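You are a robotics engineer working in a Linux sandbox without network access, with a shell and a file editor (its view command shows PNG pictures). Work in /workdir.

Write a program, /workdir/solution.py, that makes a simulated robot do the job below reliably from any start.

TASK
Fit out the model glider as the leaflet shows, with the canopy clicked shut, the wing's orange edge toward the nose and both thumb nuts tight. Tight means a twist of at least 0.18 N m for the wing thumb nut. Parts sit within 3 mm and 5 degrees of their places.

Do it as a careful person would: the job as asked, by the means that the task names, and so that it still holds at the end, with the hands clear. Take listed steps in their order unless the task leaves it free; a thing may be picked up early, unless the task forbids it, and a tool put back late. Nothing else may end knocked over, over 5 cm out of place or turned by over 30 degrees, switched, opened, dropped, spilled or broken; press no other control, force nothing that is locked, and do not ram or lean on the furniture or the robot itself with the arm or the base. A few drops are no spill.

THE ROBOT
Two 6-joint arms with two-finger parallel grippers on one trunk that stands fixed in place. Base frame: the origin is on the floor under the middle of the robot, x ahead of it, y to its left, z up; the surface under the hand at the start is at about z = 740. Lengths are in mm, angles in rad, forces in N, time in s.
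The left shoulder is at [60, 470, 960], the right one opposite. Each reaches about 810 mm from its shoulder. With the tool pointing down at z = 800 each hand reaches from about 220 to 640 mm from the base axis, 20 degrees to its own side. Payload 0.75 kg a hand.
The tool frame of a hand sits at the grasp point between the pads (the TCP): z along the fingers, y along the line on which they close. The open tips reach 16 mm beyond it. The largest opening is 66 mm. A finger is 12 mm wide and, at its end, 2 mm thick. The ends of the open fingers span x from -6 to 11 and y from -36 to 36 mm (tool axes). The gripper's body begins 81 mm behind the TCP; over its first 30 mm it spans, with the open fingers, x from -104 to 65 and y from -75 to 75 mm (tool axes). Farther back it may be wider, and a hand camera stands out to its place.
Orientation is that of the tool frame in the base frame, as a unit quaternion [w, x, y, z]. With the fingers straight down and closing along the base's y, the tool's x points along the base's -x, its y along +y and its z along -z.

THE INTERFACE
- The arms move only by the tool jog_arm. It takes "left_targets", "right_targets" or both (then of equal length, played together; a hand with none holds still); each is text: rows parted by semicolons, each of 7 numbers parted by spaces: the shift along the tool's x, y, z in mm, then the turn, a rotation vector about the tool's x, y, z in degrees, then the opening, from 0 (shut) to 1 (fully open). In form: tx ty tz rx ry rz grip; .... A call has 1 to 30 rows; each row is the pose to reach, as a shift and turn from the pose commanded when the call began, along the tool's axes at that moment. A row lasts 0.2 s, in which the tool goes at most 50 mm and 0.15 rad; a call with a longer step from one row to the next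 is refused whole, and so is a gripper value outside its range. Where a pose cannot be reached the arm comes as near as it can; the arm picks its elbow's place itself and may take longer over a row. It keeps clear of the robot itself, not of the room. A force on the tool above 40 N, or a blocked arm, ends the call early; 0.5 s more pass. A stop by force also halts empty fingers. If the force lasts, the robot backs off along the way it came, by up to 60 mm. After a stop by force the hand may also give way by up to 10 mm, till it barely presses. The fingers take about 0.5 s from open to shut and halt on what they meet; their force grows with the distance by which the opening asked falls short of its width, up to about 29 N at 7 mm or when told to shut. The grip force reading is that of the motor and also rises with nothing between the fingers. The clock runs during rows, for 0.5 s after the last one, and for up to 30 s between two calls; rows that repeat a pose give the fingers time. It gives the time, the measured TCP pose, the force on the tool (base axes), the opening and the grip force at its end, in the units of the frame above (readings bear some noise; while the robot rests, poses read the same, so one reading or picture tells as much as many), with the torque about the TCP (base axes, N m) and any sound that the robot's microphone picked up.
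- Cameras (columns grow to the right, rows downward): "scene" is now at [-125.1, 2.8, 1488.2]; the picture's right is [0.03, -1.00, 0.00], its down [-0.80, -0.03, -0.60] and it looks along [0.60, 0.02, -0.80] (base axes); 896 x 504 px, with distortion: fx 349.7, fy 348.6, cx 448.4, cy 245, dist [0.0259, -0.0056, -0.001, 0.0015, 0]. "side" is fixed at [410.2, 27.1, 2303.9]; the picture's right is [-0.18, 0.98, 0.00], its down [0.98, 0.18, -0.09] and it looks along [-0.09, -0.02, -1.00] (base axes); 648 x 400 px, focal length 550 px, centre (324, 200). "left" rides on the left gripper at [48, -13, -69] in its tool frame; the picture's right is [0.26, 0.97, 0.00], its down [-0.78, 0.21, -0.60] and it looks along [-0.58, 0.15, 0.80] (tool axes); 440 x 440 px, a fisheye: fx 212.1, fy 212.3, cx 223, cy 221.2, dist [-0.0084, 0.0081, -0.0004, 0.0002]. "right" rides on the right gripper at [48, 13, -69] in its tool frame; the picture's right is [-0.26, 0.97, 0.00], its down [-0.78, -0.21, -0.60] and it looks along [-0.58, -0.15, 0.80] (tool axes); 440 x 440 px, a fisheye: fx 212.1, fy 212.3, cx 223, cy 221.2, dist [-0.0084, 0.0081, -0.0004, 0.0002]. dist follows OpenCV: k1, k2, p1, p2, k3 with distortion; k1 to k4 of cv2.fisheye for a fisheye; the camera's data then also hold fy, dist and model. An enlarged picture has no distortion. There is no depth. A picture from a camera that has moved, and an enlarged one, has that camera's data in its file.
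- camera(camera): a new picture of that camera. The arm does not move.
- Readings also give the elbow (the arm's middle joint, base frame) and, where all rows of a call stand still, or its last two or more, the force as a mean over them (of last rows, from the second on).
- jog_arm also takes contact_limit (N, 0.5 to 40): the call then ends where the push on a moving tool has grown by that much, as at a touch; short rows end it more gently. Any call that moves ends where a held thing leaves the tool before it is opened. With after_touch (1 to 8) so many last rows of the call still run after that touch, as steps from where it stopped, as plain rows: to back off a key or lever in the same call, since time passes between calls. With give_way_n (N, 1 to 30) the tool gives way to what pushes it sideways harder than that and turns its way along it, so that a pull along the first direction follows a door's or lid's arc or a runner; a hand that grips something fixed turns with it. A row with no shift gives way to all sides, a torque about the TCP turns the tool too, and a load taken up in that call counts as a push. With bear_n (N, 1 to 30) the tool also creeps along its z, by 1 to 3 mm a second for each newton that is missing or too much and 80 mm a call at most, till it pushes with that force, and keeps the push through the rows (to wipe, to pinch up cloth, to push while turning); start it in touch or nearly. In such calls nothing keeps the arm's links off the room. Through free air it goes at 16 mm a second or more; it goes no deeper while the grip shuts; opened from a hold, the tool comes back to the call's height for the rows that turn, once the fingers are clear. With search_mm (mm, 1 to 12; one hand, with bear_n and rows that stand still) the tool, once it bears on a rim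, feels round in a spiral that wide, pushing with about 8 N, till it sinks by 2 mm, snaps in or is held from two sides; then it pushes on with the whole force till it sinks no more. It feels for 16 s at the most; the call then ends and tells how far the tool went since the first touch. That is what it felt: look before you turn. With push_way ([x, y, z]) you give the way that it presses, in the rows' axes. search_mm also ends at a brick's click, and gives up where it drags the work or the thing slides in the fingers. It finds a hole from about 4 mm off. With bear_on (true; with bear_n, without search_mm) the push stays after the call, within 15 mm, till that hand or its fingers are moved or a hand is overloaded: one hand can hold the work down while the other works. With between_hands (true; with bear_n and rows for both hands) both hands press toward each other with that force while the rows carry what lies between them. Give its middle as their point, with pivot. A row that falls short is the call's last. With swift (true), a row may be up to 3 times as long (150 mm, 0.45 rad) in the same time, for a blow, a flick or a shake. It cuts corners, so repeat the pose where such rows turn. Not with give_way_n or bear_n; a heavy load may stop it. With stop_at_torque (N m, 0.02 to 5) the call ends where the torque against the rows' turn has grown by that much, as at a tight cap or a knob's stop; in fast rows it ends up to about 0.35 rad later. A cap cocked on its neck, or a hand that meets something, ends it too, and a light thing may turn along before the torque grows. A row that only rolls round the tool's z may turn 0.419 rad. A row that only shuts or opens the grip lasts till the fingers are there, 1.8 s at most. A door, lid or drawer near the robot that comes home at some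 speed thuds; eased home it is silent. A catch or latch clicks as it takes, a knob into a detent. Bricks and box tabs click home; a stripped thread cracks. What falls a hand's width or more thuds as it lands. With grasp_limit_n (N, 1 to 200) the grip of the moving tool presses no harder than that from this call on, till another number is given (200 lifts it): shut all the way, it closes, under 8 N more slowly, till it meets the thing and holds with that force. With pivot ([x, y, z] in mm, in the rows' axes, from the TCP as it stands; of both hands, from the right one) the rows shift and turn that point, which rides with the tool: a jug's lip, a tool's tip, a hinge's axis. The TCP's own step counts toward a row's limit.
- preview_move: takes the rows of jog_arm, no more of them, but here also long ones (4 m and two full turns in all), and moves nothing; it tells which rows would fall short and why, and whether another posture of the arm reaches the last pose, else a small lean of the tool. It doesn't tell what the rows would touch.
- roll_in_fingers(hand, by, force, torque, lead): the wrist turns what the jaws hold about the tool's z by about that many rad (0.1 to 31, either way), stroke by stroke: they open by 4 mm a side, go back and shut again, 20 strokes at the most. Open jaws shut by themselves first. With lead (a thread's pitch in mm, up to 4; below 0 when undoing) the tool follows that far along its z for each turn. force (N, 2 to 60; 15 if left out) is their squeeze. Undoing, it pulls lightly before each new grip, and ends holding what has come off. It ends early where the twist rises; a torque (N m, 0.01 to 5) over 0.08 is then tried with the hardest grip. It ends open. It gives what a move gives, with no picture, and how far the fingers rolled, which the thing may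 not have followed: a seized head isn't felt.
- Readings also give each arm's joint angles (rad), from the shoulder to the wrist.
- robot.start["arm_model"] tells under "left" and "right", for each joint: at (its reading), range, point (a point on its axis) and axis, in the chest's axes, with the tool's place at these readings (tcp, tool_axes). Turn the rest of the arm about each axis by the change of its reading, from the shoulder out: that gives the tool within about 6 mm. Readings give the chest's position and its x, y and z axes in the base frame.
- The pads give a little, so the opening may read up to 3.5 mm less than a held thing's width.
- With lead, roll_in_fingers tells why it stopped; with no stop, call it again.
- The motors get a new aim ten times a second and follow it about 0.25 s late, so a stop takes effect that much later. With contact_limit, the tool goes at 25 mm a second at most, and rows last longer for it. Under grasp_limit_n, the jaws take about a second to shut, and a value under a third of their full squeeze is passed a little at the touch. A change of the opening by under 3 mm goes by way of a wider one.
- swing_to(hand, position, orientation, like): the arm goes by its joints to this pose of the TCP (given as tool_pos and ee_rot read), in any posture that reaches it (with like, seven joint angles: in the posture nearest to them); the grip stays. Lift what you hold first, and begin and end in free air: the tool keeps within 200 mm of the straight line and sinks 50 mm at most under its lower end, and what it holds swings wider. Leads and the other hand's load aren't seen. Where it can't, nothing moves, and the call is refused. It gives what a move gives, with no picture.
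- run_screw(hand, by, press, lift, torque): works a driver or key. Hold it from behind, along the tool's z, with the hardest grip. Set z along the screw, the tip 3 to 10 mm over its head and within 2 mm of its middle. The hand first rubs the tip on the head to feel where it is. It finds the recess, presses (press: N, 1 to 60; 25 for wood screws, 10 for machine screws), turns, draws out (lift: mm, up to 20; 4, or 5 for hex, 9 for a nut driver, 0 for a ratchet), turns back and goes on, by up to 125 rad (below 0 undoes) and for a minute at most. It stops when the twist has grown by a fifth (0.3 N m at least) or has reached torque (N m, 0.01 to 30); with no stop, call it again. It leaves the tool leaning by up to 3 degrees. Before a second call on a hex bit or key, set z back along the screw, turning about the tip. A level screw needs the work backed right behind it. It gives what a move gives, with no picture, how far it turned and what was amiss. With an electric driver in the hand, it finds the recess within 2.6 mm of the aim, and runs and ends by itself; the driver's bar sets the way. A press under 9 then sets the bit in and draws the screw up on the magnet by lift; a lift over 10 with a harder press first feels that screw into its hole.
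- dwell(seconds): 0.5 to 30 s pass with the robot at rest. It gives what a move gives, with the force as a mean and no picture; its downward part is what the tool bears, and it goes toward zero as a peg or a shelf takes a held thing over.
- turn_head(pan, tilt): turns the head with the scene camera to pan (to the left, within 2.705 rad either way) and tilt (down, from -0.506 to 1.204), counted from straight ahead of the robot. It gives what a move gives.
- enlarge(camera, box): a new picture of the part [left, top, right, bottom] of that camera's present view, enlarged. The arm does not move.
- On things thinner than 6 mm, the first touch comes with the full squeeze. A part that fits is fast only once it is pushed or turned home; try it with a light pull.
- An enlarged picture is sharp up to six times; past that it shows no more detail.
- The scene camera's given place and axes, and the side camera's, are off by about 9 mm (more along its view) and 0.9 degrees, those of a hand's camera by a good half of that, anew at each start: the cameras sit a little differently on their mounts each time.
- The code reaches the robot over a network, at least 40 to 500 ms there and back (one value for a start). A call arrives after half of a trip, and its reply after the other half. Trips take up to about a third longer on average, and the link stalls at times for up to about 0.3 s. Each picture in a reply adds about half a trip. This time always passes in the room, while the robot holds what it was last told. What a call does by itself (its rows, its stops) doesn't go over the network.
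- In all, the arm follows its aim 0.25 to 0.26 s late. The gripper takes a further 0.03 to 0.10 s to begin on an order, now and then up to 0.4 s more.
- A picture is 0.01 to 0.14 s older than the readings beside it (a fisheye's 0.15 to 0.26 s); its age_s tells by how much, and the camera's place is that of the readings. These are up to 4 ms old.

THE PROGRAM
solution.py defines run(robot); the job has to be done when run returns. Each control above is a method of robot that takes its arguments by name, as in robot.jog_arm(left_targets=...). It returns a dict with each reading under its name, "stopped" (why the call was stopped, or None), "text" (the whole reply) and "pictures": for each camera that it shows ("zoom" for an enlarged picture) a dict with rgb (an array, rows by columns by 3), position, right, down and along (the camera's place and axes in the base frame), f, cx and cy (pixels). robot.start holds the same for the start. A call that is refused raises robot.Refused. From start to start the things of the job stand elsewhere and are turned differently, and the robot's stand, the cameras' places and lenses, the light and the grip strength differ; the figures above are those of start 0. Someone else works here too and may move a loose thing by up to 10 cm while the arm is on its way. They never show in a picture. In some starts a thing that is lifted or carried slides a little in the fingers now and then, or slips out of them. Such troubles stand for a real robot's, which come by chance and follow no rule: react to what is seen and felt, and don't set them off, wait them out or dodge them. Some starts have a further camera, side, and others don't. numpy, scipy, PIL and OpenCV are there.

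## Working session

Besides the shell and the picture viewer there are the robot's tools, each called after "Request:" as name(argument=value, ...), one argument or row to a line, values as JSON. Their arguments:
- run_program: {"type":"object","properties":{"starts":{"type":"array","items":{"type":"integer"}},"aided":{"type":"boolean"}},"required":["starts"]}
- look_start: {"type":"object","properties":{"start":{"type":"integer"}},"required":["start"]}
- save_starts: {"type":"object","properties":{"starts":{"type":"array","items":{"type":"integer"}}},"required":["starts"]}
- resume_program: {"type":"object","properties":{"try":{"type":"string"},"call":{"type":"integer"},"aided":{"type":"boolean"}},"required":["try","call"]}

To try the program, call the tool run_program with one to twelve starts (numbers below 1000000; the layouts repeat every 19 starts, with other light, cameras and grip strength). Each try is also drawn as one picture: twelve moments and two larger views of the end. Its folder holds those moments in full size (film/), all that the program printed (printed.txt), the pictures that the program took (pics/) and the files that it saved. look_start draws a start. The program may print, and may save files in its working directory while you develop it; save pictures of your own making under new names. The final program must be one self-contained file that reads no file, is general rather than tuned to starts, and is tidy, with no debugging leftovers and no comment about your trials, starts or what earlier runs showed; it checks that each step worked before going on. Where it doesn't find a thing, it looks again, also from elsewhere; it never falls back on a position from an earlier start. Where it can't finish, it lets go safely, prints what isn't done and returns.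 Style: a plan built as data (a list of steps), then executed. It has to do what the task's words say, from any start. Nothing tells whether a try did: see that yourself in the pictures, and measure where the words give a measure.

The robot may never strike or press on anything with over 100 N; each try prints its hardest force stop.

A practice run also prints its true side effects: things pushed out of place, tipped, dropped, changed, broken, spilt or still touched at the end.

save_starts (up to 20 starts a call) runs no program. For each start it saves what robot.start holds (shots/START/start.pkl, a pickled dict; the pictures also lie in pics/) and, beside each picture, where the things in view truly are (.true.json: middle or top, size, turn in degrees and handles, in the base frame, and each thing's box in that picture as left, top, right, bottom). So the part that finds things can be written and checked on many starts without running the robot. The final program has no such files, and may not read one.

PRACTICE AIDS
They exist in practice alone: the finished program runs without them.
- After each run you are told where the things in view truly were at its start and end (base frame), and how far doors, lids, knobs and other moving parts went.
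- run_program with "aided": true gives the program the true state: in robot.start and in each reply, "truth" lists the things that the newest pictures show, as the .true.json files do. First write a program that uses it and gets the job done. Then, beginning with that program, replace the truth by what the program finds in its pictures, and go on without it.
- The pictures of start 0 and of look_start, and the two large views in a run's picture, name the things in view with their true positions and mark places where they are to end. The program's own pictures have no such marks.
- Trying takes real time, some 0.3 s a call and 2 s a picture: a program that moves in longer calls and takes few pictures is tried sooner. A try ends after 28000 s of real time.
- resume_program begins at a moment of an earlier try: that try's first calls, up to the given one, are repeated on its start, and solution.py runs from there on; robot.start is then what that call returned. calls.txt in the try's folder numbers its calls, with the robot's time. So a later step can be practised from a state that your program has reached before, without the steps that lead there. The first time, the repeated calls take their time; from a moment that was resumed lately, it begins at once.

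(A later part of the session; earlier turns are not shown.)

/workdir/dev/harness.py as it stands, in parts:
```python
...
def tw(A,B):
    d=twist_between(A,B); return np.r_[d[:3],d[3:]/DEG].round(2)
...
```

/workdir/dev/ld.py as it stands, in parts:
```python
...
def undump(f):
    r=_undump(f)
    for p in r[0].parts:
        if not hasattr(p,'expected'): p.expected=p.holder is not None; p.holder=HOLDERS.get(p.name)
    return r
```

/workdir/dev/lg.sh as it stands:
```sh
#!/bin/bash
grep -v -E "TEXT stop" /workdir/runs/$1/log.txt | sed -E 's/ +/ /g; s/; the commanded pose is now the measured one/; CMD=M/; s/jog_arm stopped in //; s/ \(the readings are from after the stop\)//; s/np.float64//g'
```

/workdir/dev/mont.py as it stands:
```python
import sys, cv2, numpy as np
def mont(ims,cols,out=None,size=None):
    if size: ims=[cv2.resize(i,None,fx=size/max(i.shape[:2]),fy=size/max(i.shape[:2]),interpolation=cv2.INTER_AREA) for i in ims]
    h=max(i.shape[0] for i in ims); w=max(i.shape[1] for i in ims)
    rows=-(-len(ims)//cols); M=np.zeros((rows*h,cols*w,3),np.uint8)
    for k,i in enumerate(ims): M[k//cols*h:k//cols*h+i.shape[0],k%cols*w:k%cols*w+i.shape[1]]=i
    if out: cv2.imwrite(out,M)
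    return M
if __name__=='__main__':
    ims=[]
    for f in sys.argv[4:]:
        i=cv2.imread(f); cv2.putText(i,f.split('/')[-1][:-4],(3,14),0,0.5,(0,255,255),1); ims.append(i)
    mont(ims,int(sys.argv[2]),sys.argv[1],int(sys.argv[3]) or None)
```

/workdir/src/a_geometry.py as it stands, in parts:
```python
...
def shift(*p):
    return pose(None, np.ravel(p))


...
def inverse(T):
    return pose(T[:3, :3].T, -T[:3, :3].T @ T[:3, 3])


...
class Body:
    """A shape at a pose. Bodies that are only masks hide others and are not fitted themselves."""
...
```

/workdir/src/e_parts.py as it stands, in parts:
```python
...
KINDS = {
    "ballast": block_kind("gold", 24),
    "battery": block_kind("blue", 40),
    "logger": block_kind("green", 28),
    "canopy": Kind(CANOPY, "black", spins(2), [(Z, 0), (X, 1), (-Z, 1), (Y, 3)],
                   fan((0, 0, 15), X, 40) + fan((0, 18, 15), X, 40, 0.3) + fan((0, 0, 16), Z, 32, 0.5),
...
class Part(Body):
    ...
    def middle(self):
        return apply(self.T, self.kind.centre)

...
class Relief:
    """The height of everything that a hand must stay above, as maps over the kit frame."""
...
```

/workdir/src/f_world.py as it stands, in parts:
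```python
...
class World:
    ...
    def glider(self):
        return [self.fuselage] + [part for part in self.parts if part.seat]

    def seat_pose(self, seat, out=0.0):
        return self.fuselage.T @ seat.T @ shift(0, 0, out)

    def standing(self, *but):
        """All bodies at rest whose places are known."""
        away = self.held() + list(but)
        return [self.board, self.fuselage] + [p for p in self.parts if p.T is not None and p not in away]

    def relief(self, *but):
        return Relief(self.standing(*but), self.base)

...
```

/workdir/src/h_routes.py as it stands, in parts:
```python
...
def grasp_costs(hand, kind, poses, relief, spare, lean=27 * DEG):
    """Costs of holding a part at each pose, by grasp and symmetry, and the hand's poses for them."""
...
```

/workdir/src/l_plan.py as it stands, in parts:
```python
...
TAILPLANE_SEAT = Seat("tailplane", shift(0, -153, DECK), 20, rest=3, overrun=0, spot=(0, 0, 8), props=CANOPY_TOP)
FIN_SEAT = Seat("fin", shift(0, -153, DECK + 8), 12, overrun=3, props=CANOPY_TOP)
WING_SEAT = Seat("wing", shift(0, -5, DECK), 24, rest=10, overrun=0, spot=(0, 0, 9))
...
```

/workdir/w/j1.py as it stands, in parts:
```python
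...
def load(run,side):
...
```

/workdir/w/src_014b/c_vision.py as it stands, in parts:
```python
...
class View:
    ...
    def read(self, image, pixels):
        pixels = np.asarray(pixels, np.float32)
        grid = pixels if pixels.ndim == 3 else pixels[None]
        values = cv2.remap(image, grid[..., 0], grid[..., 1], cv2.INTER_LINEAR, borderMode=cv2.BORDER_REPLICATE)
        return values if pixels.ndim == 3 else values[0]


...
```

```bash
cd /workdir && dev/lg.sh 018_start70 | grep -E "measure_seating nose|push_home|=====" | sed -n '6,12p;28,50p' | cut -c1-160; dev/lg.sh 018_start70 | sed -n '/see that the nose/,/see that the canopy has/p' | grep -v -E " (see|move_glider|creep) " | cut -c1-170 | head -50; ls runs/018_start70/ck | grep -E "(seat|con)_nose"
```

```text
[97 137] push_home [0.7 1.7 0.3] rot [-0.6 0 0.7] F [-1.2 0.8 -0.9]
[102 142] ===== put the logger in its pocket
[126 174] push_home [2.2 -0.9 0.5] rot [0.9 -0.4 0.2] F [0.9 -1.2 0.3]
[131 178] ===== click the canopy shut
[160 219] push_home [1.3 -0.9 0.3] rot [-0.5 0.3 0.1] F [-0.5 -0.6 -3.3]
[165 224] ===== push the nose onto its peg
[205 279] push_home [2 -0.1 -0.5] rot [0.8 0.8 1] F [7 -5.6 -1.8]
[761 1169] ===== tighten the near thumb nut
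[875 1441] ===== put the far wingtip sensor in
[920 1512] push_home [0.4 -2.1 1.9] rot [0 0.6 -1.5] F [-15.6 -13.2 0.6]
[932 1530] ===== put the near wingtip sensor in
[974 1598] push_home [-1.1 0.1 0.8] rot [0.1 -0.1 -0.2] F [-0.4 -0.9 -0.4]
[986 1616] ===== put the glider back where it stood
[986 1616] ===== see that the nose has stayed in place
[990 1622] measure_seating nose sup 0.62 out 4.8 beside 0.5 turned 2.4
[993 1626] measure_seating nose sup 0.58 out 4.7 beside 0.5 turned 1.6
[1047 1705] push_home [2 -0.5 -0.9] rot [-0.2 0.2 0.2] F [-0.8 0.1 -0.9]
[1055 1715] measure_seating nose sup 0.72 out 0.4 beside 0.1 turned 0.9
[1055 1715] ===== see that the canopy has stayed in place
[1059 1720] ===== see that the fin has stayed in place
[1066 1731] ===== see that the sensor has stayed in place
[1072 1740] ===== see that the sensor has stayed in place
[1078 1746] ===== take the hands clear
[990 1622] measure_seating nose sup 0.62 out 4.8 beside 0.5 turned 2.4
[993 1626] measure_seating nose sup 0.58 out 4.7 beside 0.5 turned 1.6
[993 1626] TROUBLE Trouble("the nose isn't in its place")
[995 1628] grip 66.0 65.9 [72.8 236.5 107.1]
[998 1632] grip 66.0 65.9 [-46.8 -425.1 291.3]
[1001 1638] plan_route nose 0.0 left z [-.00 -.03 -1.00] w 32 stage None
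[1005 1645] recognise nose [17.4 206.4 57.1] 0.35 [7.9 224.3 16.1] up[1.00 -.00 .00]
[1005 1645] confirm nose True [16.9 207 56.7] up[-.00 -1.00 -.06] 0.88
[1011 1654] grip 0.0 30.6 [16.2 194.6 55.3]
[1013 1658] pick_up nose True gap 30.6 [-0.1 -0.4 -5.1]
[1016 1659] look [-1.3 -15.4 34.6] rot [2.2 -0.6 -1.1] F [2 -1.4 2.9]
[1021 1669] push r 4.0 [0.6 1.2 87.4] [-6 -7 12.8]
[1022 1671] push r 4.0 [1.1 1.7 86.7] [-1.2 -3.6 15.2]
[1023 1673] push r 4.0 [1.4 2.1 86.6] [-1.4 -4.1 18.3]
[1023 1673] press_on right [1.4 2.1 86.6] z [-.10 .40 -.91] [-1.4 -4.1 18.3]
[1026 1674] look [-2.6 0.3 30.9] rot [0.5 0 0.3] F [0.3 -1.6 2.8]
[1030 1681] line_up [-1.3 -0.1 25.5] rot [-1.2 0.1 -0.1] F [8.1 -7 -3.4]
[1032 1685] push l 4.0 [17.8 213.3 57] [-6.2 8.5 -3.2]
[1032 1685] try_mouth [1.6 -2.2 23.4] rot [-1.4 -0.7 0.4] F [-6.2 8.5 -3.2]
[1034 1685] look [-0.2 -1.9 23.7] rot [-1.2 -0.8 0.3] F [-6.2 8.5 -3.2]
[1035 1690] STOPPED row 3 (left hand): it sank and bears again, or is held from two sides; CMD=M
[1035 1690] TEXT the left tool went since the first touch: [-0.9, -9.0, 0.5]
[1035 1690] feel_for_mouth [1.4 -2.3 14.1] rot [-0.5 -0.6 1.2] F [-7.4 11.9 -2.2]
[1037 1690] look [0.2 0.2 15.1] rot [9 -1.1 2.7] F [-7.4 11.9 -2.2]
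[1040 1694] look [-0.5 -0.1 18.2] rot [-0.4 -0.2 -0.1] F [8.5 -6 -3.2]
[1041 1697] push l 10.0 [17.6 206.9 56.6] [-8.2 8.4 -1.4]
[1042 1699] push l 10.0 [17 197.4 57.8] [-6.3 7.8 -1]
[1043 1701] push l 7.66 [16.1 189 57.9] [-9 10.3 0.8]
[1044 1702] push l 7.0 [18.3 187.9 57.4] [-10 14.3 2.2]
[1046 1702] look [0.6 -0.7 -0.4] rot [-0.1 0.3 0.1] F [-10 14.3 2.2]
[1047 1705] push_home [2 -0.5 -0.9] rot [-0.2 0.2 0.2] F [-0.8 0.1 -0.9]
[1048 1706] grip 53.1 53.1 [18.1 188.3 56.9]
[1050 1709] grip 66.0 65.9 [16.3 189.4 98.9]
[1053 1715] grip 66.0 65.9 [1.3 5.6 161.3]
[1055 1715] measure_seating nose sup 0.72 out 0.4 beside 0.1 turned 0.9
0168_con_nose.jpg
0213_seat_nose.jpg
0990_seat_nose.jpg
0993_seat_nose.jpg
1005_con_nose.jpg
1055_seat_nose.jpg
```

```bash
cd /workdir && dev/lg.sh 018_start65 | sed -n '/put the far wingtip/,/put the near wingtip/p' | grep -v -E " (move_glider) " | cut -c1-190 | sed -n '14,62p'; dev/lg.sh 018_start65 | grep -E "STOPPED|TEXT" | tail -22 | cut -c1-200
```

```text
[696 1313] see l d [-0.7 0.5 -0.7 0.1 0.1 -0.1] fus [-23.7 -69 -2.7] sup 0.63
[698 1317] creep l [2.7 -0.5 2.6 0.2 -0.1 0] [-2.9 5.7 5.2]
[699 1318] creep l [2.9 0 2.5 0.3 0.4 0] [-1.3 3.3 5.7]
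[700 1320] creep l [3.2 -0.1 8.5 -0.1 0.9 0.4] [-4 7.5 10.7]
[701 1322] push l 4.0 [-5.7 25.2 112.4] [-5 7.9 15.8]
[702 1323] push l 4.0 [-4.8 24.5 112.3] [-4.8 7.2 18.4]
[702 1323] press_on left [-4.8 24.5 112.3] z [.58 -.16 -.80] [-4.8 7.2 18.4]
[704 1326] creep r [0.4 0.6 1.4 0 -0.1 0.1] [-7.4 -5.1 1]
[706 1326] see r d [-0.2 0.1 -0.1 0 0 0] fus [-23.6 -68.8 -2.6] sup 0.67 hold [-0.1 -0.2 0 0 0.3 0.1] 0.46
[706 1326] look [2.9 1.6 14.1] rot [0 -0.1 0.1] F [-7.4 -5.1 1]
[707 1330] creep r [1.4 0.5 2 0 0.7 0] [-2.8 -2.6 0.5]
[708 1331] creep r [0.8 -1.1 0.1 -0.1 1.2 -0.2] [-8.7 -7.2 0.4]
[709 1332] creep r [0.2 -1.4 -0.3 -0.1 1.4 -0.2] [-10.5 -7.4 0]
[710 1333] creep r [0.2 -1.4 -0.5 -0.2 1.3 0.2] [-12.2 -7.2 0.8]
[710 1333] line_up [0 -1.5 9.5] rot [-0.2 1.3 0.2] F [-12.2 -7.2 0.8]
[711 1335] creep r [1.9 0.2 5.4 0.6 1.3 0.1] [-10 -7.4 3.2]
[712 1336] push r 4.0 [143 -69.6 95.9] [-7.6 -5.3 5.7]
[712 1336] try_mouth [2.8 1.4 8.2] rot [0.8 1.1 0.2] F [-7.6 -5.3 5.7]
[714 1336] see r d [-0.2 0.2 0.1 0 0 0] fus [-23.4 -69 -2.7] sup 0.71 hold [-0.1 0 0 -0.1 0 0] 0.46
[714 1336] look [4.4 2.3 8.3] rot [0.7 0.9 0.2] F [-7.6 -5.3 5.7]
[715 1355] TEXT the right tool went since the first touch: [-0.9, 2.1, -0.1]
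[716 1356] STOPPED row 2 (right hand): the force on the tool changed by as much as was asked; the commanded pose now lies on the row's line, as far along as the tool got
[716 1356] push r 12.0 [142.1 -67.8 95.8] [0.4 -1 0.7]
[716 1356] feel_for_mouth [1.7 3.6 8] rot [1.4 0.6 -0.1] F [0.4 -1 0.7]
[718 1356] see r d [0 0 -0.1 0 0 0] fus [-23.2 -69.1 -2.8] sup 0.72 hold [0 0 0.1 0.1 0 0] 0.47
[718 1356] look [4 5.6 8.4] rot [1.5 0.4 -0.1] F [0.4 -1 0.7]
[719 1360] back_off [3.5 5.3 15] rot [1.5 0.6 -0.2] F [-2.3 -1.3 -3.9]
[721 1362] creep r [0.2 -1 -2.4 0.2 0.6 -0.3] [5.6 4.1 -4.7]
[723 1362] see r d [-0.1 0.1 -0.1 0 0 0] fus [-23.2 -69.2 -2.8] sup 0.68 hold [0 0 0.1 0 0.1 0.1] 0.46
[723 1362] look [2 0.2 9.8] rot [0.2 0.5 -0.2] F [5.6 4.1 -4.7]
[724 1366] creep r [0.9 0.1 4.8 0.3 0.6 -0.2] [5.4 3 -5]
[725 1368] creep r [0.7 1.8 6 0.6 0.5 0.1] [0.8 0.7 2.8]
[726 1369] creep r [-1.4 0.1 0.1 0 1.2 0.1] [-9.9 -8.5 0.4]
[727 1370] creep r [0.1 -0.9 -0.4 -0.5 0.9 0.3] [-11.4 -10.3 0.3]
[727 1370] line_up [0 -1 9.7] rot [-0.5 0.9 0.3] F [-11.4 -10.3 0.3]
[728 1372] creep r [2.9 2.5 5.6 0.3 0.5 0] [-5.5 -4.9 4.3]
[728 1372] try_mouth [2.6 2.7 8.6] rot [0.3 0.5 0] F [-5.5 -4.9 4.3]
[730 1372] see r d [-0.2 0 -0.2 0 0 0] fus [-23.1 -69.3 -2.8] sup 0.71 hold [0 0 0 0 0.1 0] 0.46
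[730 1372] look [4.6 3.3 8.4] rot [0.2 0.5 0] F [-5.5 -4.9 4.3]
[731 1392] TEXT the right tool went since the first touch: [-1.6, 1.4, -0.1]
[732 1393] STOPPED row 3 (right hand): the force on the tool changed by as much as was asked; the commanded pose now lies on the row's line, as far along as the tool got
[732 1393] push r 12.0 [144.5 -65.1 96.1] [5.3 3.5 1.4]
[732 1393] feel_for_mouth [3.8 6.8 8.4] rot [1.2 0 -0.6] F [5.3 3.5 1.4]
[734 1393] see r d [0.1 0.1 0.1 0 0 0] fus [-23.1 -69.2 -2.7] sup 0.7 hold [0 0 0.1 0 0 0] 0.46
[734 1393] look [5.7 6.9 8.4] rot [1.1 -0.2 -0.7] F [5.3 3.5 1.4]
[735 1396] back_off [2.6 5.3 12.4] rot [0.7 0.3 -0.4] F [-1.5 -1.6 -5]
[738 1397] see r d [0 0 -0.1 0 0 0] fus [-23.2 -69.1 -2.8] sup 0.67 hold [-0.1 -0.1 0.1 -0.1 0.2 0.1] 0.48
[738 1397] look [0.7 0.4 10.7] rot [-0.2 0.6 -0.1] F [13.5 11.8 -3.1]
[739 1401] creep r [-0.9 -2 1.5 -0.7 0.5 0.1] [1.1 0 -5.1]
[502 892] STOPPED row 12 (right hand): the torque grew by the amount asked; CMD=M
[545 967] TEXT the right tool went since the first touch: [0.7, -0.1, 0.1]
[546 968] STOPPED row 2 (right hand): the force on the tool changed by as much as was asked; the commanded pose now lies on the row's line, as far along as the tool got
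[673 1271] STOPPED row 8 (right hand): the torque grew by the amount asked; CMD=M
[715 1355] TEXT the right tool went since the first touch: [-0.9, 2.1, -0.1]
[716 1356] STOPPED row 2 (right hand): the force on the tool changed by as much as was asked; the commanded pose now lies on the row's line, as far along as the tool got
[731 1392] TEXT the right tool went since the first touch: [-1.6, 1.4, -0.1]
[732 1393] STOPPED row 3 (right hand): the force on the tool changed by as much as was asked; the commanded pose now lies on the row's line, as far along as the tool got
[747 1427] TEXT the right tool went since the first touch: [2.2, 1.4, -0.4]
[748 1429] STOPPED row 2 (right hand): the force on the tool changed by as much as was asked; the commanded pose now lies on the row's line, as far along as the tool got
[763 1464] TEXT the right tool went since the first touch: [-0.4, 1.6, -0.1]
[764 1465] STOPPED row 3 (right hand): the force on the tool changed by as much as was asked; the commanded pose now lies on the row's line, as far along as the tool got
[779 1500] TEXT the right tool went since the first touch: [-1.7, 1.0, -0.3]
[780 1502] STOPPED row 2 (right hand): the force on the tool changed by as much as was asked; the commanded pose now lies on the row's line, as far along as the tool got
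[835 1608] TEXT the right tool went since the first touch: [-0.9, 1.4, 0.0]
[836 1609] STOPPED row 3 (right hand): the force on the tool changed by as much as was asked; the commanded pose now lies on the row's line, as far along as the tool got
[852 1646] TEXT the right tool went since the first touch: [-0.8, 2.4, 0.0]
[853 1647] STOPPED row 2 (right hand): the force on the tool changed by as much as was asked; the commanded pose now lies on the row's line, as far along as the tool got
[867 1680] STOPPED row 3 (right hand): it sank and bears again, or is held from two sides; CMD=M
[867 1680] TEXT the right tool went since the first touch: [-5.4, -4.6, -7.9]
[912 1759] STOPPED row 3 (right hand): it sank and bears again, or is held from two sides; CMD=M
[912 1759] TEXT the right tool went since the first touch: [-0.4, -1.0, -7.2]
```

```bash
cd /workdir && dev/lg.sh 018_start70 | sed -n '/push the nose onto/,/see that the canopy is still/p' | grep -v -E " (see|move_glider|creep) " | cut -c1-150 | tail -18; for s in 58 71 73 60 65 68 74 59; do dev/lg.sh 018_start$s | grep -E "measure_seating nose" | cut -c1-90 | tr '\n' '|'; echo; done; python3 dev/mont.py w/m.png 3 330 runs/018_start70/ck/0213_seat_nose.jpg runs/018_start70/ck/0990_seat_nose.jpg runs/018_start70/ck/1055_seat_nose.jpg
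```

```text
[187 255] push r 4.0 [13 -4.4 78.9] [-6.8 -9.1 18.4]
[187 255] press_on right [13 -4.4 78.9] z [-.19 .36 -.91] [-6.8 -9.1 18.4]
[191 258] look [0 0.5 31.7] rot [0.4 0.3 0.4] F [-6.7 6.4 0.2]
[194 262] line_up [0.4 0.4 25.9] rot [-0.4 0.1 -0.1] F [-5.2 5.1 0.1]
[196 266] push l 4.0 [12.2 209.8 53.1] [-9.1 12.5 2.4]
[196 266] try_mouth [0.4 1.3 23.9] rot [-0.5 0.1 0.2] F [-9.1 12.5 2.4]
[198 266] look [-1.5 1.6 24] rot [-0.4 0 0.1] F [-9.1 12.5 2.4]
[199 274] STOPPED row 3 (left hand): it sank and bears again, or is held from two sides; CMD=M
[199 274] TEXT the left tool went since the first touch: [1.5, -23.7, 2.5]
[199 274] feel_for_mouth [1.6 -0.9 -0.5] rot [0.3 0.8 0.9] F [-6.7 12.2 -1.8]
[201 274] look [0.2 -0.5 0.1] rot [1 0.7 0.5] F [-6.7 12.2 -1.8]
[202 277] push l 7.0 [13.7 185.8 55.3] [-9.5 10.8 0.5]
[204 277] look [0.5 -0.3 0.3] rot [1.3 1 0.9] F [-9.5 10.8 0.5]
[205 279] push_home [2 -0.1 -0.5] rot [0.8 0.8 1] F [7 -5.6 -1.8]
[206 281] grip 55.0 55.0 [13.1 186 54.7]
[208 284] grip 66.0 65.9 [10.6 188.7 96.2]
[211 289] grip 66.0 65.8 [15.1 -1.3 147.1]
[213 289] measure_seating nose sup 0.81 out 0.4 beside 0.2 turned 0.6
[318 452] measure_seating nose sup 0.69 out 0.1 beside 0.3 turned 0.2|[902 1531] measure_seating nose sup 0.73 out 1.0 beside 0.2 turned 0.1|
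[226 299] measure_seating nose sup 0.81 out 0.2 beside 0.2 turned 0.5|[774 1294] measure_seating nose sup 0.74 out -1.7 beside 0.1 turned 0.2|
[353 461] measure_seating nose sup 0.76 out 0.3 beside 0.2 turned 0.3|[909 1472] measure_seating nose sup 0.77 out 0.7 beside 0.3 turned 1.7|
[318 464] measure_seating nose sup 0.69 out 0.5 beside 0.2 turned 0.7|[885 1624] measure_seating nose sup 0.66 out 0.1 beside 0.0 turned 0.5|
[215 307] measure_seating nose sup 0.72 out 0.3 beside 0.3 turned 0.5|[944 1811] measure_seating nose sup 0.70 out -0.3 beside 0.2 turned 0.3|
[209 270] measure_seating nose sup 0.76 out 0.3 beside 0.2 turned 0.3|[754 1253] measure_seating nose sup 0.65 out 0.1 beside 0.4 turned 0.3|
[241 396] measure_seating nose sup 0.74 out 0.4 beside 0.2 turned 1.3|[840 1614] measure_seating nose sup 0.66 out 1.3 beside 0.6 turned 1.1|
[289 432] measure_seating nose sup 0.78 out 0.1 beside 0.3 turned 0.4|[841 1467] measure_seating nose sup 0.75 out 0.0 beside 0.1 turned 0.2|
```

View /workdir/w/m.png

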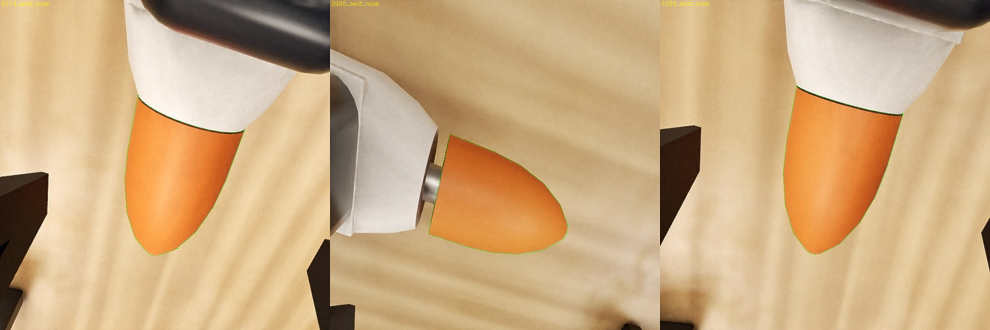

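```bash
cd /workdir && python3 - <<'E'
import json,glob
d=json.load(open(sorted(glob.glob('shots/0/pics/*scene*.true.json'))[0]))
print([k for k in d])
for t in d['things']:
    if t['name'] in('glider nose','glider fuselage','tail fin','canopy','wingtip sensor'): print(t)
for k in d:
    if k!='things': print(k,d[k])
E
grep -h "heard\|TEXT" runs/018_start7[01]/log.txt | grep -v "TEXT the .* tool went\|TEXT stop" | sed -E 's/^\[[0-9 ]+\] //' | cut -c1-150 | sort | uniq -c | sort -rn | head; grep -n "heard" runs/018_start7[01]/log.txt | cut -c1-200 | head
```

```text
['time_s', 'things']
{'name': 'glider fuselage', 'centre': [405.0, -37.0, 801.0], 'size': [376.0, 92.0, 99.0], 'yaw': -90.0, 'tilt': 0, 'foot_top_z': [752.0, 851.0], 'box': [401, 220, 559, 270]}
{'name': 'wingtip sensor', 'centre': [537.0, -527.0, 748.0], 'size': [17.0, 20.0, 36.0], 'yaw': -58.0, 'tilt': 90, 'foot_top_z': [736.0, 761.0], 'box': [652, 215, 665, 226]}
{'name': 'wingtip sensor', 'centre': [338.0, -345.0, 770.0], 'size': [17.0, 20.0, 36.0], 'yaw': 101.0, 'tilt': 0, 'foot_top_z': [752.0, 788.0], 'box': [605, 271, 616, 283]}
{'name': 'tail fin', 'centre': [470.0, -418.0, 789.0], 'size': [52.0, 13.0, 75.0], 'yaw': -90.0, 'tilt': 0, 'foot_top_z': [752.0, 827.0], 'box': [614, 219, 647, 241]}
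{'name': 'glider nose', 'centre': [485.0, 303.0, 786.0], 'size': [32.0, 32.0, 51.0], 'yaw': 89.0, 'tilt': 90, 'foot_top_z': [769.0, 802.0], 'box': [340, 215, 358, 227]}
{'name': 'canopy', 'centre': [372.0, 337.0, 768.0], 'size': [114.0, 40.0, 32.0], 'yaw': 92.0, 'tilt': 0, 'foot_top_z': [752.0, 784.0], 'box': [303, 250, 353, 269]}
time_s 0.0
      2 TEXT heard: snap
runs/018_start70/log.txt:149:[157 216] TEXT heard: snap
runs/018_start71/log.txt:151:[156 210] TEXT heard: snap
```

View /workdir/runs/018_start71/film.png

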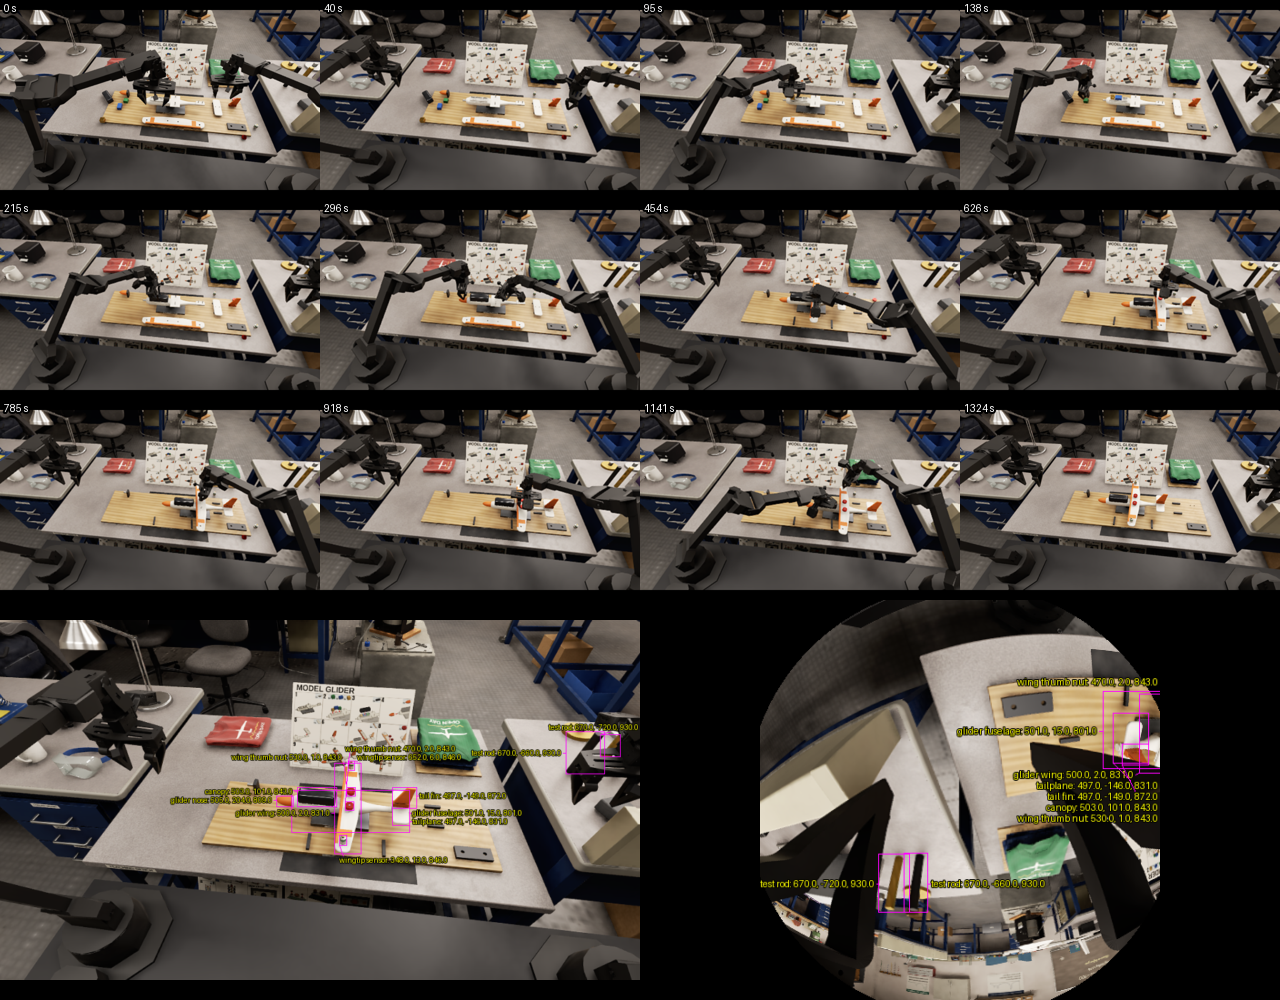

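```bash
cd /workdir && cat dev/ld.py | head -40; cat > w/u1.py <<'E'
exec(open('/workdir/dev/ld.py').read())
def pick_cost(world,part, relief):
    return min(grasp_costs(hand, part.kind, part.T[None], relief, 10)[0].min() for hand in world.hands.values())
w,_=undump('runs/018_start62/ck/step0405.pkl')
goal=shift(-20.5,-150.3,0)@shift(10,0,0)
for p in w.parts:
    if not p.seat:
        for d in [(0,0),(9,7),(15,11),(-15,-10)]:
            later=Relief(w.standing(p)+[Body(b.shape,shift(*d,0)@goal@inverse(w.fuselage.T)@b.T) for b in w.glider()],w.base)
            print(p.name,p.middle().round(),d,pick_cost(w,p,w.relief(p)),pick_cost(w,p,later))
E
python3 w/u1.py
```

```text
# offline: src + harness in one namespace
import sys,glob,os
sys.path.insert(0,'/workdir/dev')
for f in sorted(glob.glob('/workdir/src/*.py'))+['/workdir/dev/harness.py']: exec(compile(open(f).read(),f,'exec'))
from mont import mont
def log(*a): print(*[round(x,2) if isinstance(x,float) else x for x in a])
def pic(f):
    d=json.load(open(f[:-4]+'.json')); d['rgb']=cv2.imread(f)[...,::-1].copy(); return d
def replay_zoom(d,view):
    zs=[f for f in sorted(glob.glob(d+'/pics/*_zoom.json')) if np.linalg.norm(np.array(json.load(open(f))['position'])-view.given[:3,3])<.45]
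    zs=[f[:-5]+'.png' for f in zs]
    def zoom(world,hand,v,point,span):
        c=View(pic(zs.pop(0) if len(zs)>1 else zs[0])); c.T,c.masks=v.T@inverse(v.given)@c.given,v.masks; World.lastzoom=c; return c
    World.zoom=zoom; return len(zs)
_undump=undump
def undump(f):
    r=_undump(f)
    for p in r[0].parts:
        if not hasattr(p,'expected'): p.expected=p.holder is not None; p.holder=HOLDERS.get(p.name)
    return r
nut [ 127. -145.    7.] (0, 0) inf inf
nut [ 127. -145.    7.] (9, 7) inf inf
nut [ 127. -145.    7.] (15, 11) inf inf
nut [ 127. -145.    7.] (-15, -10) inf inf
nut [ -58. -458.   -4.] (0, 0) 7.607361483242781e-08 7.607361483242781e-08
nut [ -58. -458.   -4.] (9, 7) 7.607361483242781e-08 7.607361483242781e-08
nut [ -58. -458.   -4.] (15, 11) 7.607361483242781e-08 7.607361483242781e-08
nut [ -58. -458.   -4.] (-15, -10) 7.607361483242781e-08 7.607361483242781e-08
sensor [-132. -243.   18.] (0, 0) 1.5446331450233487e-07 1.5446331450233487e-07
sensor [-132. -243.   18.] (9, 7) 1.5446331450233487e-07 1.5446331450233487e-07
sensor [-132. -243.   18.] (15, 11) 1.5446331450233487e-07 1.5446331450233487e-07
sensor [-132. -243.   18.] (-15, -10) 1.5446331450233487e-07 1.5446331450233487e-07
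sensor [ 162. -328.    6.] (0, 0) 0.15587089756939324 0.15587089756939324
sensor [ 162. -328.    6.] (9, 7) 0.15587089756939324 0.4618823940908958
sensor [ 162. -328.    6.] (15, 11) 0.15587089756939324 0.4618823940908958
sensor [ 162. -328.    6.] (-15, -10) 0.15587089756939324 0.15587089756939324
```

```bash
cd /workdir && cat src/i_finding.py
```

```text
# ---------------------------------------------------------------- finding the parts

SPOTS = np.array([(x, y, 0.0) for x in (-80, 90) for y in (-410, -260, -90, 90, 260, 410)])
LEVEL = spread((5, 5, 0.4), (0.3, 0.3, 8))
LOOSE = spread(4, 10)
SURE = 0.4
METALS = "gold", "steel"
FREE_TABLE = np.array([(-215, -528), (300, 620)])


def aim_camera(world, point, distance=160.0, hand=None, unlike=()):
    """Brings a hand's camera over a point, from elsewhere than the given places. Returns the hand."""
    poses = shift(point) @ ATTITUDES @ shift(-35, 0, -distance)
    relief, options = world.relief(), []
    for candidate in [hand] if hand else [h for h in world.hands.values() if not h.holding]:
        eyes = (poses @ candidate.calibration.mount)[:, :3, 3]
        cost = working_cost(candidate, poses, FULL_GAP, relief) + 0.3 * np.abs(candidate.calibration.joints(poses) - candidate.joints).max(1)
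        for place in unlike:
            cost += 3 * np.clip(1 - np.linalg.norm(eyes - place, axis=1) / (0.7 * distance + 40), 0, None)
        options.append((cost.min() + np.linalg.norm(point - apply(world.base, SHOULDER[candidate.side])) / 150, candidate, poses[cost.argmin()]))
    cost, hand, target = min(options, key=lambda o: o[0])
    if not np.isfinite(cost):
        raise Trouble("no hand can get a view of that place")
    make_way_for(world, hand)
    travel(world, hand, target, opening=FULL_GAP, rest=1)
    return hand


class Standouts:
    """A map of how a view differs from the level surfaces that should be in it."""
    CELL = 3.0

    def __init__(self, world, view):
        foot = view.at_height(view.centre, 0.0)[0] * 0.4 + view.T[:3, 3] * 0.6
        grid = np.mgrid[-330:331:self.CELL, -330:331:self.CELL].transpose(1, 2, 0) + foot[:2]
        points = np.c_[grid.reshape(-1, 2), np.full(grid.size // 2, 6.0)]
        self.eye, self.size = view.T[:3, 3], grid.shape[:2]
        self.rays = unit(points - self.eye)
        signal = view.read(view.signal, view.project(points).reshape(grid.shape))
        expected = [Body(part.shape, part.holder) for part in world.parts if part.expected]
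        hits = cast(self.eye, self.rays, world.scenery(view) + expected)
        self.points = self.eye + self.rays * hits.depth[:, None]
        beside_fingers = cv2.dilate(np.float32(self.points[:, 2] > 110).reshape(self.size), np.ones((7, 7))).ravel() > 0
        level = view.faces(points, 6) & (hits.normal[:, 2] > 0.5) & ~beside_fingers & (apply(inverse(world.base), self.points)[:, 0] > 176)
        self.bare, self.floor = np.zeros(self.size, np.float32), np.zeros_like(signal)
        for material, trust in (("table", 1), ("wood", 1), ("mat", 1), ("grey", 0.7), ("white", 0.4)):
            surface = cv2.erode(np.float32(level & (hits.colour == COLOURS[material]).all(1)).reshape(self.size), np.ones((3, 3)))
            weight = surface
            for _ in range(4):
                mean = cv2.GaussianBlur(signal * weight[..., None], (0, 0), 12) / (cv2.GaussianBlur(weight, (0, 0), 12)[..., None] + 1e-6)
                weight = surface / (1 + ((signal - mean) ** 2).sum(2) / 15 ** 2) ** 2
            self.bare += trust * surface
            self.floor += mean * surface[..., None]
        self.change = signal - self.floor
        places = self.points[:, :2]
        self.free = level & ((places > FREE_TABLE[0]) & (places < FREE_TABLE[1])).all(1) & (surroundings(*(places - (8, 0)).T) < 0)

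    def explain(self, part):
        covered = cast(self.eye, self.rays, [part]).body.reshape(self.size) == 0
        self.bare *= 1 - cv2.dilate(np.float32(covered), np.ones((7, 7)))

    def merit(self, kind):
        """How much each point of the surfaces stands out in the way that a kind of part would."""
        weights = np.array([0.5, 1, 1], np.float32)
        change = self.change * weights
        if kind.paint in METALS:
            # Metal may have any brightness. Unlike a shadow it has sharp edges.
            near = np.float32(self.bare > 0)[..., None]
            smooth = cv2.GaussianBlur(change * near, (0, 0), 1.5) / (cv2.GaussianBlur(near, (0, 0), 1.5)[..., None] + 1e-6)
            merit = 3 * np.linalg.norm(change - smooth, axis=2)
        else:
            along = (change * unit((CHANNELS @ COLOURS[kind.paint] - self.floor) * weights)).sum(2)
            merit = np.clip(3 * along - 2 * np.linalg.norm(change, axis=2), 0, None)
        merit = np.float32(np.minimum(merit, 70) * self.bare)
        # What runs on for longer than the part is something else.
        length = int((2 * kind.radius + 45) / self.CELL)
        merit -= np.maximum(*[cv2.morphologyEx(merit, cv2.MORPH_OPEN, np.ones(line)) for line in ((1, length), (length, 1))])
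        return cv2.GaussianBlur(merit, (0, 0), 0.6 * kind.girth / self.CELL).ravel() * self.free

    def places(self, kind, count, least):
        merit, places = self.merit(kind), []
        while len(places) < count and merit.max() > least:
            places.append(self.points[merit.argmax()])
            merit[np.linalg.norm(self.points - places[-1], axis=1) < 1.5 * kind.girth + 8] = 0
        return places


def has_paint(world, part, view):
    """Whether the picture has the part's colour where the part is believed to be."""
    eye, bodies = view.T[:3, 3], world.scenery(view, part)
    points = apply(part.T, part.kind.centre + np.concatenate([s * (part.kind.skin - part.kind.centre) for s in (0.3, 0.55, 0.8)]))
    points = points[view.faces(points)]
    hits = cast(eye, unit(points - eye), bodies)
    materials = np.array([solid.material for solid in part.shape.solids])
    own = (hits.body == len(bodies) - 1) & (materials[hits.solid % len(materials)] == part.kind.paint)
    hidden = np.array([not body.mask for body in bodies[:-1]] + [False, False])[hits.body]
    if own.sum() < 3 or hidden.mean() > 0.75:
        return False
    light, *tint = view.read(view.signal, view.project(points[own])).mean(0)
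    if part.kind.paint in ("black", "white", "steel"):
        return np.hypot(*tint) < 0.3 * light + 18 and dict(black=light < 130, white=light > 110, steel=light > 35)[part.kind.paint]
    return np.hypot(*tint) > 14 and angle_between(np.array(tint), (CHANNELS @ COLOURS[part.kind.paint])[1:]) < 40 * DEG


def floors(world, points, below, *but):
    """The height of whatever lies under each point and is lower than a limit."""
    tops = np.array([solid.top(body.T, *points.T[:2]) for body in world.standing(*but) for solid in body.shape.solids])
    return np.where(tops < below, tops, -1e3).max(0, initial=-BOARD_THICKNESS)


def hovering(world, part):
    """How far the part is believed to be above what it should rest on."""
    points, middle = apply(part.T, part.shape.corners), part.middle()
    return (points[:, 2] - floors(world, 0.8 * points + 0.2 * middle, middle[2] + 6, part)).min()


def refine(world, part, view, reach):
    """Fits a loose part to a picture, lying flat if that does about as well as leaning. Returns how likely the fit is."""
    def likelihood(information, reaches):
        return world.fit_part(part, view, information, reaches) - 0.03 * np.clip(abs(hovering(world, part)) - 1.5, 0, 6)

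    scale = view.scale(part.middle())[0]
    results = [(likelihood(LOOSE, (max(reach * scale, 12), max(1.2 * scale, 6), 3)) - 0.08, part.T)]
    middle = part.middle()
    ups = np.array([S[:3, :3] @ up for S in part.kind.symmetries for up, _ in part.kind.rests]) @ part.T[:3, :3].T
    if ups[:, 2].max() > np.cos(20 * DEG):
        part.T = shift(middle) @ pose(swing_onto(ups[ups[:, 2].argmax()], Z)) @ shift(-middle) @ part.T
        sight = middle - view.T[:3, 3]
        part.T = shift(-hovering(world, part) * sight / min(sight[2], -30)) @ part.T
        results.append((likelihood(LEVEL, (max(2 * scale, 10), 6, 3)), part.T))
    likely, part.T = max(results, key=lambda r: r[0])
    middle = part.middle()[None]
    others = world.standing(part, world.board, *(world.glider()[1:] if part.name == "canopy" else []))
    taken = any(body.shape.depth_inside(apply(inverse(body.T), middle), 4) > 0 for body in others)
    return likely * has_paint(world, part, view) * (not taken)


def sort_out(world, part, view):
    """Refines a part's pose, also trying the poses that are easily mixed up with it. Returns how likely the best is."""
    for _ in range(3):
        believed, results = part.T, []
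        for number, mix_up in enumerate([np.eye(4)] + part.kind.mix_ups):
            part.T = believed @ mix_up
            likely = refine(world, part, view, 5)
            results.append((likely - 0.02 * bool(number) - part.kind.oddness(part.T), likely, part.T))
        _, likely, part.T = max(results, key=lambda r: r[0])
        if likely > 0.75 or not part.kind.differ(part.T, believed):
            break
    return likely


def guess_poses(world, part, view, place, stances, count):
    """Unlike poses in which the part's outline best matches a place in a view, with one of some directions up."""
    kind, pixel, guesses, chosen = part.kind, view.project(place), [], []
    gradients = Gradients(view, kind.grain * view.scale(place)[0])
    around = floors(world, lathe([(0, 1), (0, 14)], place, sides=6), place[2] + 15, part)
    for floor in np.unique(around.round())[-2:]:
        for up in stances:
            for yaw in kind.yaws(up, (15 if kind.radius < 40 else 7.5) * DEG):
                height = apply(kind.resting(up, yaw, 0, 0, floor), kind.centre)[2]
                part.T = kind.resting(up, yaw, *view.at_height(pixel, height)[0, :2], floor)
                score, offset = gradients.slide(Edges(view, part, [world.table, world.board, *view.masks, part], 60))
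                guesses.append((score, kind.resting(up, yaw, *view.at_height(pixel + offset, height)[0, :2], floor)))
    for _, guess in sorted(guesses, key=lambda g: -g[0]):
        if len(chosen) < count and all(kind.differ(guess, T) for T in chosen):
            chosen.append(guess)
    return chosen


def recognise(world, part, view, place):
    """Tries a part in all the ways it can lie or lean at a place in a view. Returns how likely the best is."""
    results = []
    for stances in ([up for up, _ in part.kind.rests], part.kind.leans):
        for part.T in guess_poses(world, part, view, place, stances, 4):
            results.append((refine(world, part, view, 3 * part.kind.grain), part.T))
        likely, part.T = max(results, key=lambda r: r[0])
        if not 0.12 < likely < 0.68:
            break
    return sort_out(world, part, view) if likely > SURE - 0.15 else likely


def try_holder(world, part, view):
    """Fits a part where its holder keeps it. Returns how likely it is there."""
    part.T = part.holder
    return world.fit_part(part, view, LEVEL, (np.clip(6 * view.scale(part.middle())[0], 10, 20), 6, 3)) * has_paint(world, part, view)


def check_holders(world, view):
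    """Looks for missing parts in those of the kit's holders that a view shows."""
    for part in world.parts:
        if part.T is None and part.holder is not None and view.faces(apply(part.holder, part.kind.centre), 30)[0]:
            part.expected = False
            if try_holder(world, part, view) < SURE:
                part.T = None


def closeup(world, hand, view, place, span):
    """An enlarged picture of all that lies within a span round a place; the view itself if that is too wide for one."""
    return view if view.scale(place)[0] * span > 120 else world.zoom(hand, view, place, span)


def search_view(world, hand, view, wanted, keen=False):
    """Looks for lost parts in the hand's present view; if keen, at faint hints too."""
    check_holders(world, view)
    wanted = [part for part in wanted if part.T is None and not part.expected]
    standouts, closeups, tried = Standouts(world, view) if wanted else None, [], set()

    def view_of(place, kind):
        for close in closeups:
            if close.faces(lathe([(10, kind.radius + 8)], place, sides=8)).all():
                return close
        close = closeup(world, hand, view, place, kind.radius + 30)
        closeups.extend([close] * (close is not view))
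        return close

    for part in sorted(wanted, key=lambda p: (p.kind.paint in METALS, -p.kind.radius)):
        for place in standouts.places(part.kind, 3, 10 if keen else 17 if part.kind.paint in METALS else 22):
            if (part.name, *place) not in tried:
                tried.add((part.name, *place))
                if recognise(world, part, view_of(place, part.kind), place) > SURE:
                    standouts.explain(part)
                    break
                part.T = None


def find_kit(world):
    """Finds the board, then each camera's place on its hand and each hand's place over the board."""
    robot = world.robot
    picture = robot.start["pictures"]["scene"]
    glances = [(0, 0.95), (0.25, 1.1), (-0.25, 0.8), (0, 1.2)]
    while not world.find_board(picture):
        if not glances:
            raise Trouble("the kit's board isn't in sight")
        pan, tilt = glances.pop(0)
        robot.turn_head(pan=pan, tilt=tilt)
        picture = robot.camera(camera="scene")["pictures"]["scene"]
    for hand, side in zip(world.hands.values(), (1, -1)):
        shots = []
        for spot in ((0, side * 130, 0), (-40, side * 330, 0)):
            aim_camera(world, np.array(spot, float), 190, hand)
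            shots.append((world.snap(hand), hand.joints))
        if not world.find_fingers(hand, [view for view, _ in shots]):
            raise Trouble(f"the {hand.side} hand's camera doesn't show its fingers")
        for view, joints in shots:
            hand.calibration.moved(np.abs(joints - hand.joints))
            hand.joints = joints
            check_holders(world, world.look(hand, view))
    left, right = (hand.calibration.base() for hand in world.hands.values())
    world.base = nudge(left, twist_between(left, right) / 2)
    world.glider_home = world.fuselage.T


def find_glider(world):
    """Looks at the glider from above, and searches its surroundings if it has been moved."""
    view = world.look(aim_camera(world, apply(world.fuselage.T, (0, 0, 50))))
    if (world.seen or 0) < 0.36:
        if not world.relocate(view, 105, 35):
            raise Trouble("can't find the glider")
        world.disturb(3, 2)


def look_round(world, wanted, keen):
    """Looks over the table till the wanted parts are found, at each spot from elsewhere than the last times."""
    unvisited, here = list(range(len(SPOTS))), None
    while unvisited:
        lost = [part for part in wanted if part.T is None]
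        if not lost:
            return
        here = lost[0].last_seen if here is None else here
        unvisited.sort(key=lambda k: min(np.linalg.norm(SPOTS[k] - p.last_seen) for p in lost) + 0.5 * np.linalg.norm(SPOTS[k] - here))
        number = unvisited.pop(0)
        here = SPOTS[number]
        hand = aim_camera(world, here, unlike=world.viewpoints[number][-2:])
        view = world.look(hand)
        world.viewpoints[number].append(view.T[:3, 3])
        search_view(world, hand, view, [part for part in world.parts if part.T is None], keen)


def survey(world):
    """A first look at where everything lies. Parts that it misses are searched for when they are due."""
    look_round(world, world.parts, keen=False)


def find_parts(world, wanted):
    """Makes sure that the wanted parts' places are known, going round a second time from elsewhere."""
    for keen in (False, True):
        look_round(world, wanted, keen)
    if any(part.T is None for part in wanted):
        raise Trouble("can't find the " + " or the ".join(part.name for part in wanted if part.T is None))


def confirm(world, hand, part):
    """Measures a loose part from close by, and looks around for it if it isn't there any more."""
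    view, middle = world.look(hand), part.middle()
    close = closeup(world, hand, view, middle, part.kind.radius + 18)
    results = [] if part.in_holder() else [(sort_out(world, part, close), part.T)]
    if part.holder is not None and np.linalg.norm(apply(part.holder, part.kind.centre) - middle) < 60:
        results.append((try_holder(world, part, close) + 0.04, part.T))
    if max(likely for likely, _ in results) < 0.62:
        results.append((recognise(world, part, close, middle) - 0.04, part.T))
    likely, part.T = max(results, key=lambda r: r[0])
    if likely < SURE:
        part.lose(middle)
        search_view(world, hand, view, [part])
    return likely >= SURE
```

```bash
cd /workdir && cat > w/u1.py <<'E'
exec(open('/workdir/dev/ld.py').read())
def pick_cost(world,part, relief):
    return [grasp_costs(hand, part.kind, part.T[None], relief, 10)[0].min() for hand in world.hands.values()]
for f in ['0025','0273','0316','0369','0405']:
  w,_=undump(f'runs/018_start62/ck/step{f}.pkl')
  for p in w.parts:
    if p.name=='nut' and p.middle()[0]>100:
        later=Relief(w.standing(p)+[Body(KINDS[s.name].shape,w.seat_pose(s)) for s in (TAILPLANE_SEAT,FIN_SEAT,WING_SEAT)],w.base)
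        print(f,p.name,p.middle().round(),pick_cost(w,p,w.relief(p)),pick_cost(w,p,later),tw(shift(10,0,0),w.fuselage.T))
        c,h=grasp_costs(w.hands['right'], p.kind, p.T[None], Relief([w.board],w.base), 10)
        i=np.unravel_index(c.argmin(),c.shape); print('   bare',c.min(),h[i][:3,2],np.isfinite(c).sum())
E
python3 w/u1.py
```

```text
0025 nut [ 127. -145.    7.] [np.float64(inf), np.float64(0.37525339019067194)] [np.float64(inf), np.float64(1.5336653050518727)] [-0.45 -0.43  0.   -0.   -0.    0.06]
   bare 0.22343717146888684 [ 0.37  0.08 -0.92] 66
0273 nut [ 127. -145.    7.] [np.float64(inf), np.float64(0.3868711163140982)] [np.float64(inf), np.float64(1.5917173909510438)] [-1.13  4.66  0.    0.    0.04 -0.27]
   bare 0.22882912564071375 [ 0.37  0.08 -0.92] 66
0316 nut [ 127. -145.    7.] [np.float64(inf), np.float64(1.9176417821696772)] [np.float64(inf), np.float64(1.9176417821696772)] [ 0.8   4.83  0.01  0.    0.04 -0.05]
   bare 0.22719759707290813 [ 0.37  0.08 -0.92] 66
0369 nut [ 127. -145.    7.] [np.float64(inf), np.float64(1.9571691648196345)] [np.float64(inf), np.float64(1.9571691648196345)] [ 2.32  4.07  0.01 -0.    0.04  0.03]
   bare 0.22876073428772606 [ 0.37  0.08 -0.92] 66
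0405 nut [ 127. -145.    7.] [np.float64(inf), np.float64(inf)] [np.float64(inf), np.float64(inf)] [ 2.02  2.92  0.   -0.03  0.05 -0.  ]
   bare 0.2311229045415734 [ 0.37  0.08 -0.92] 66
```

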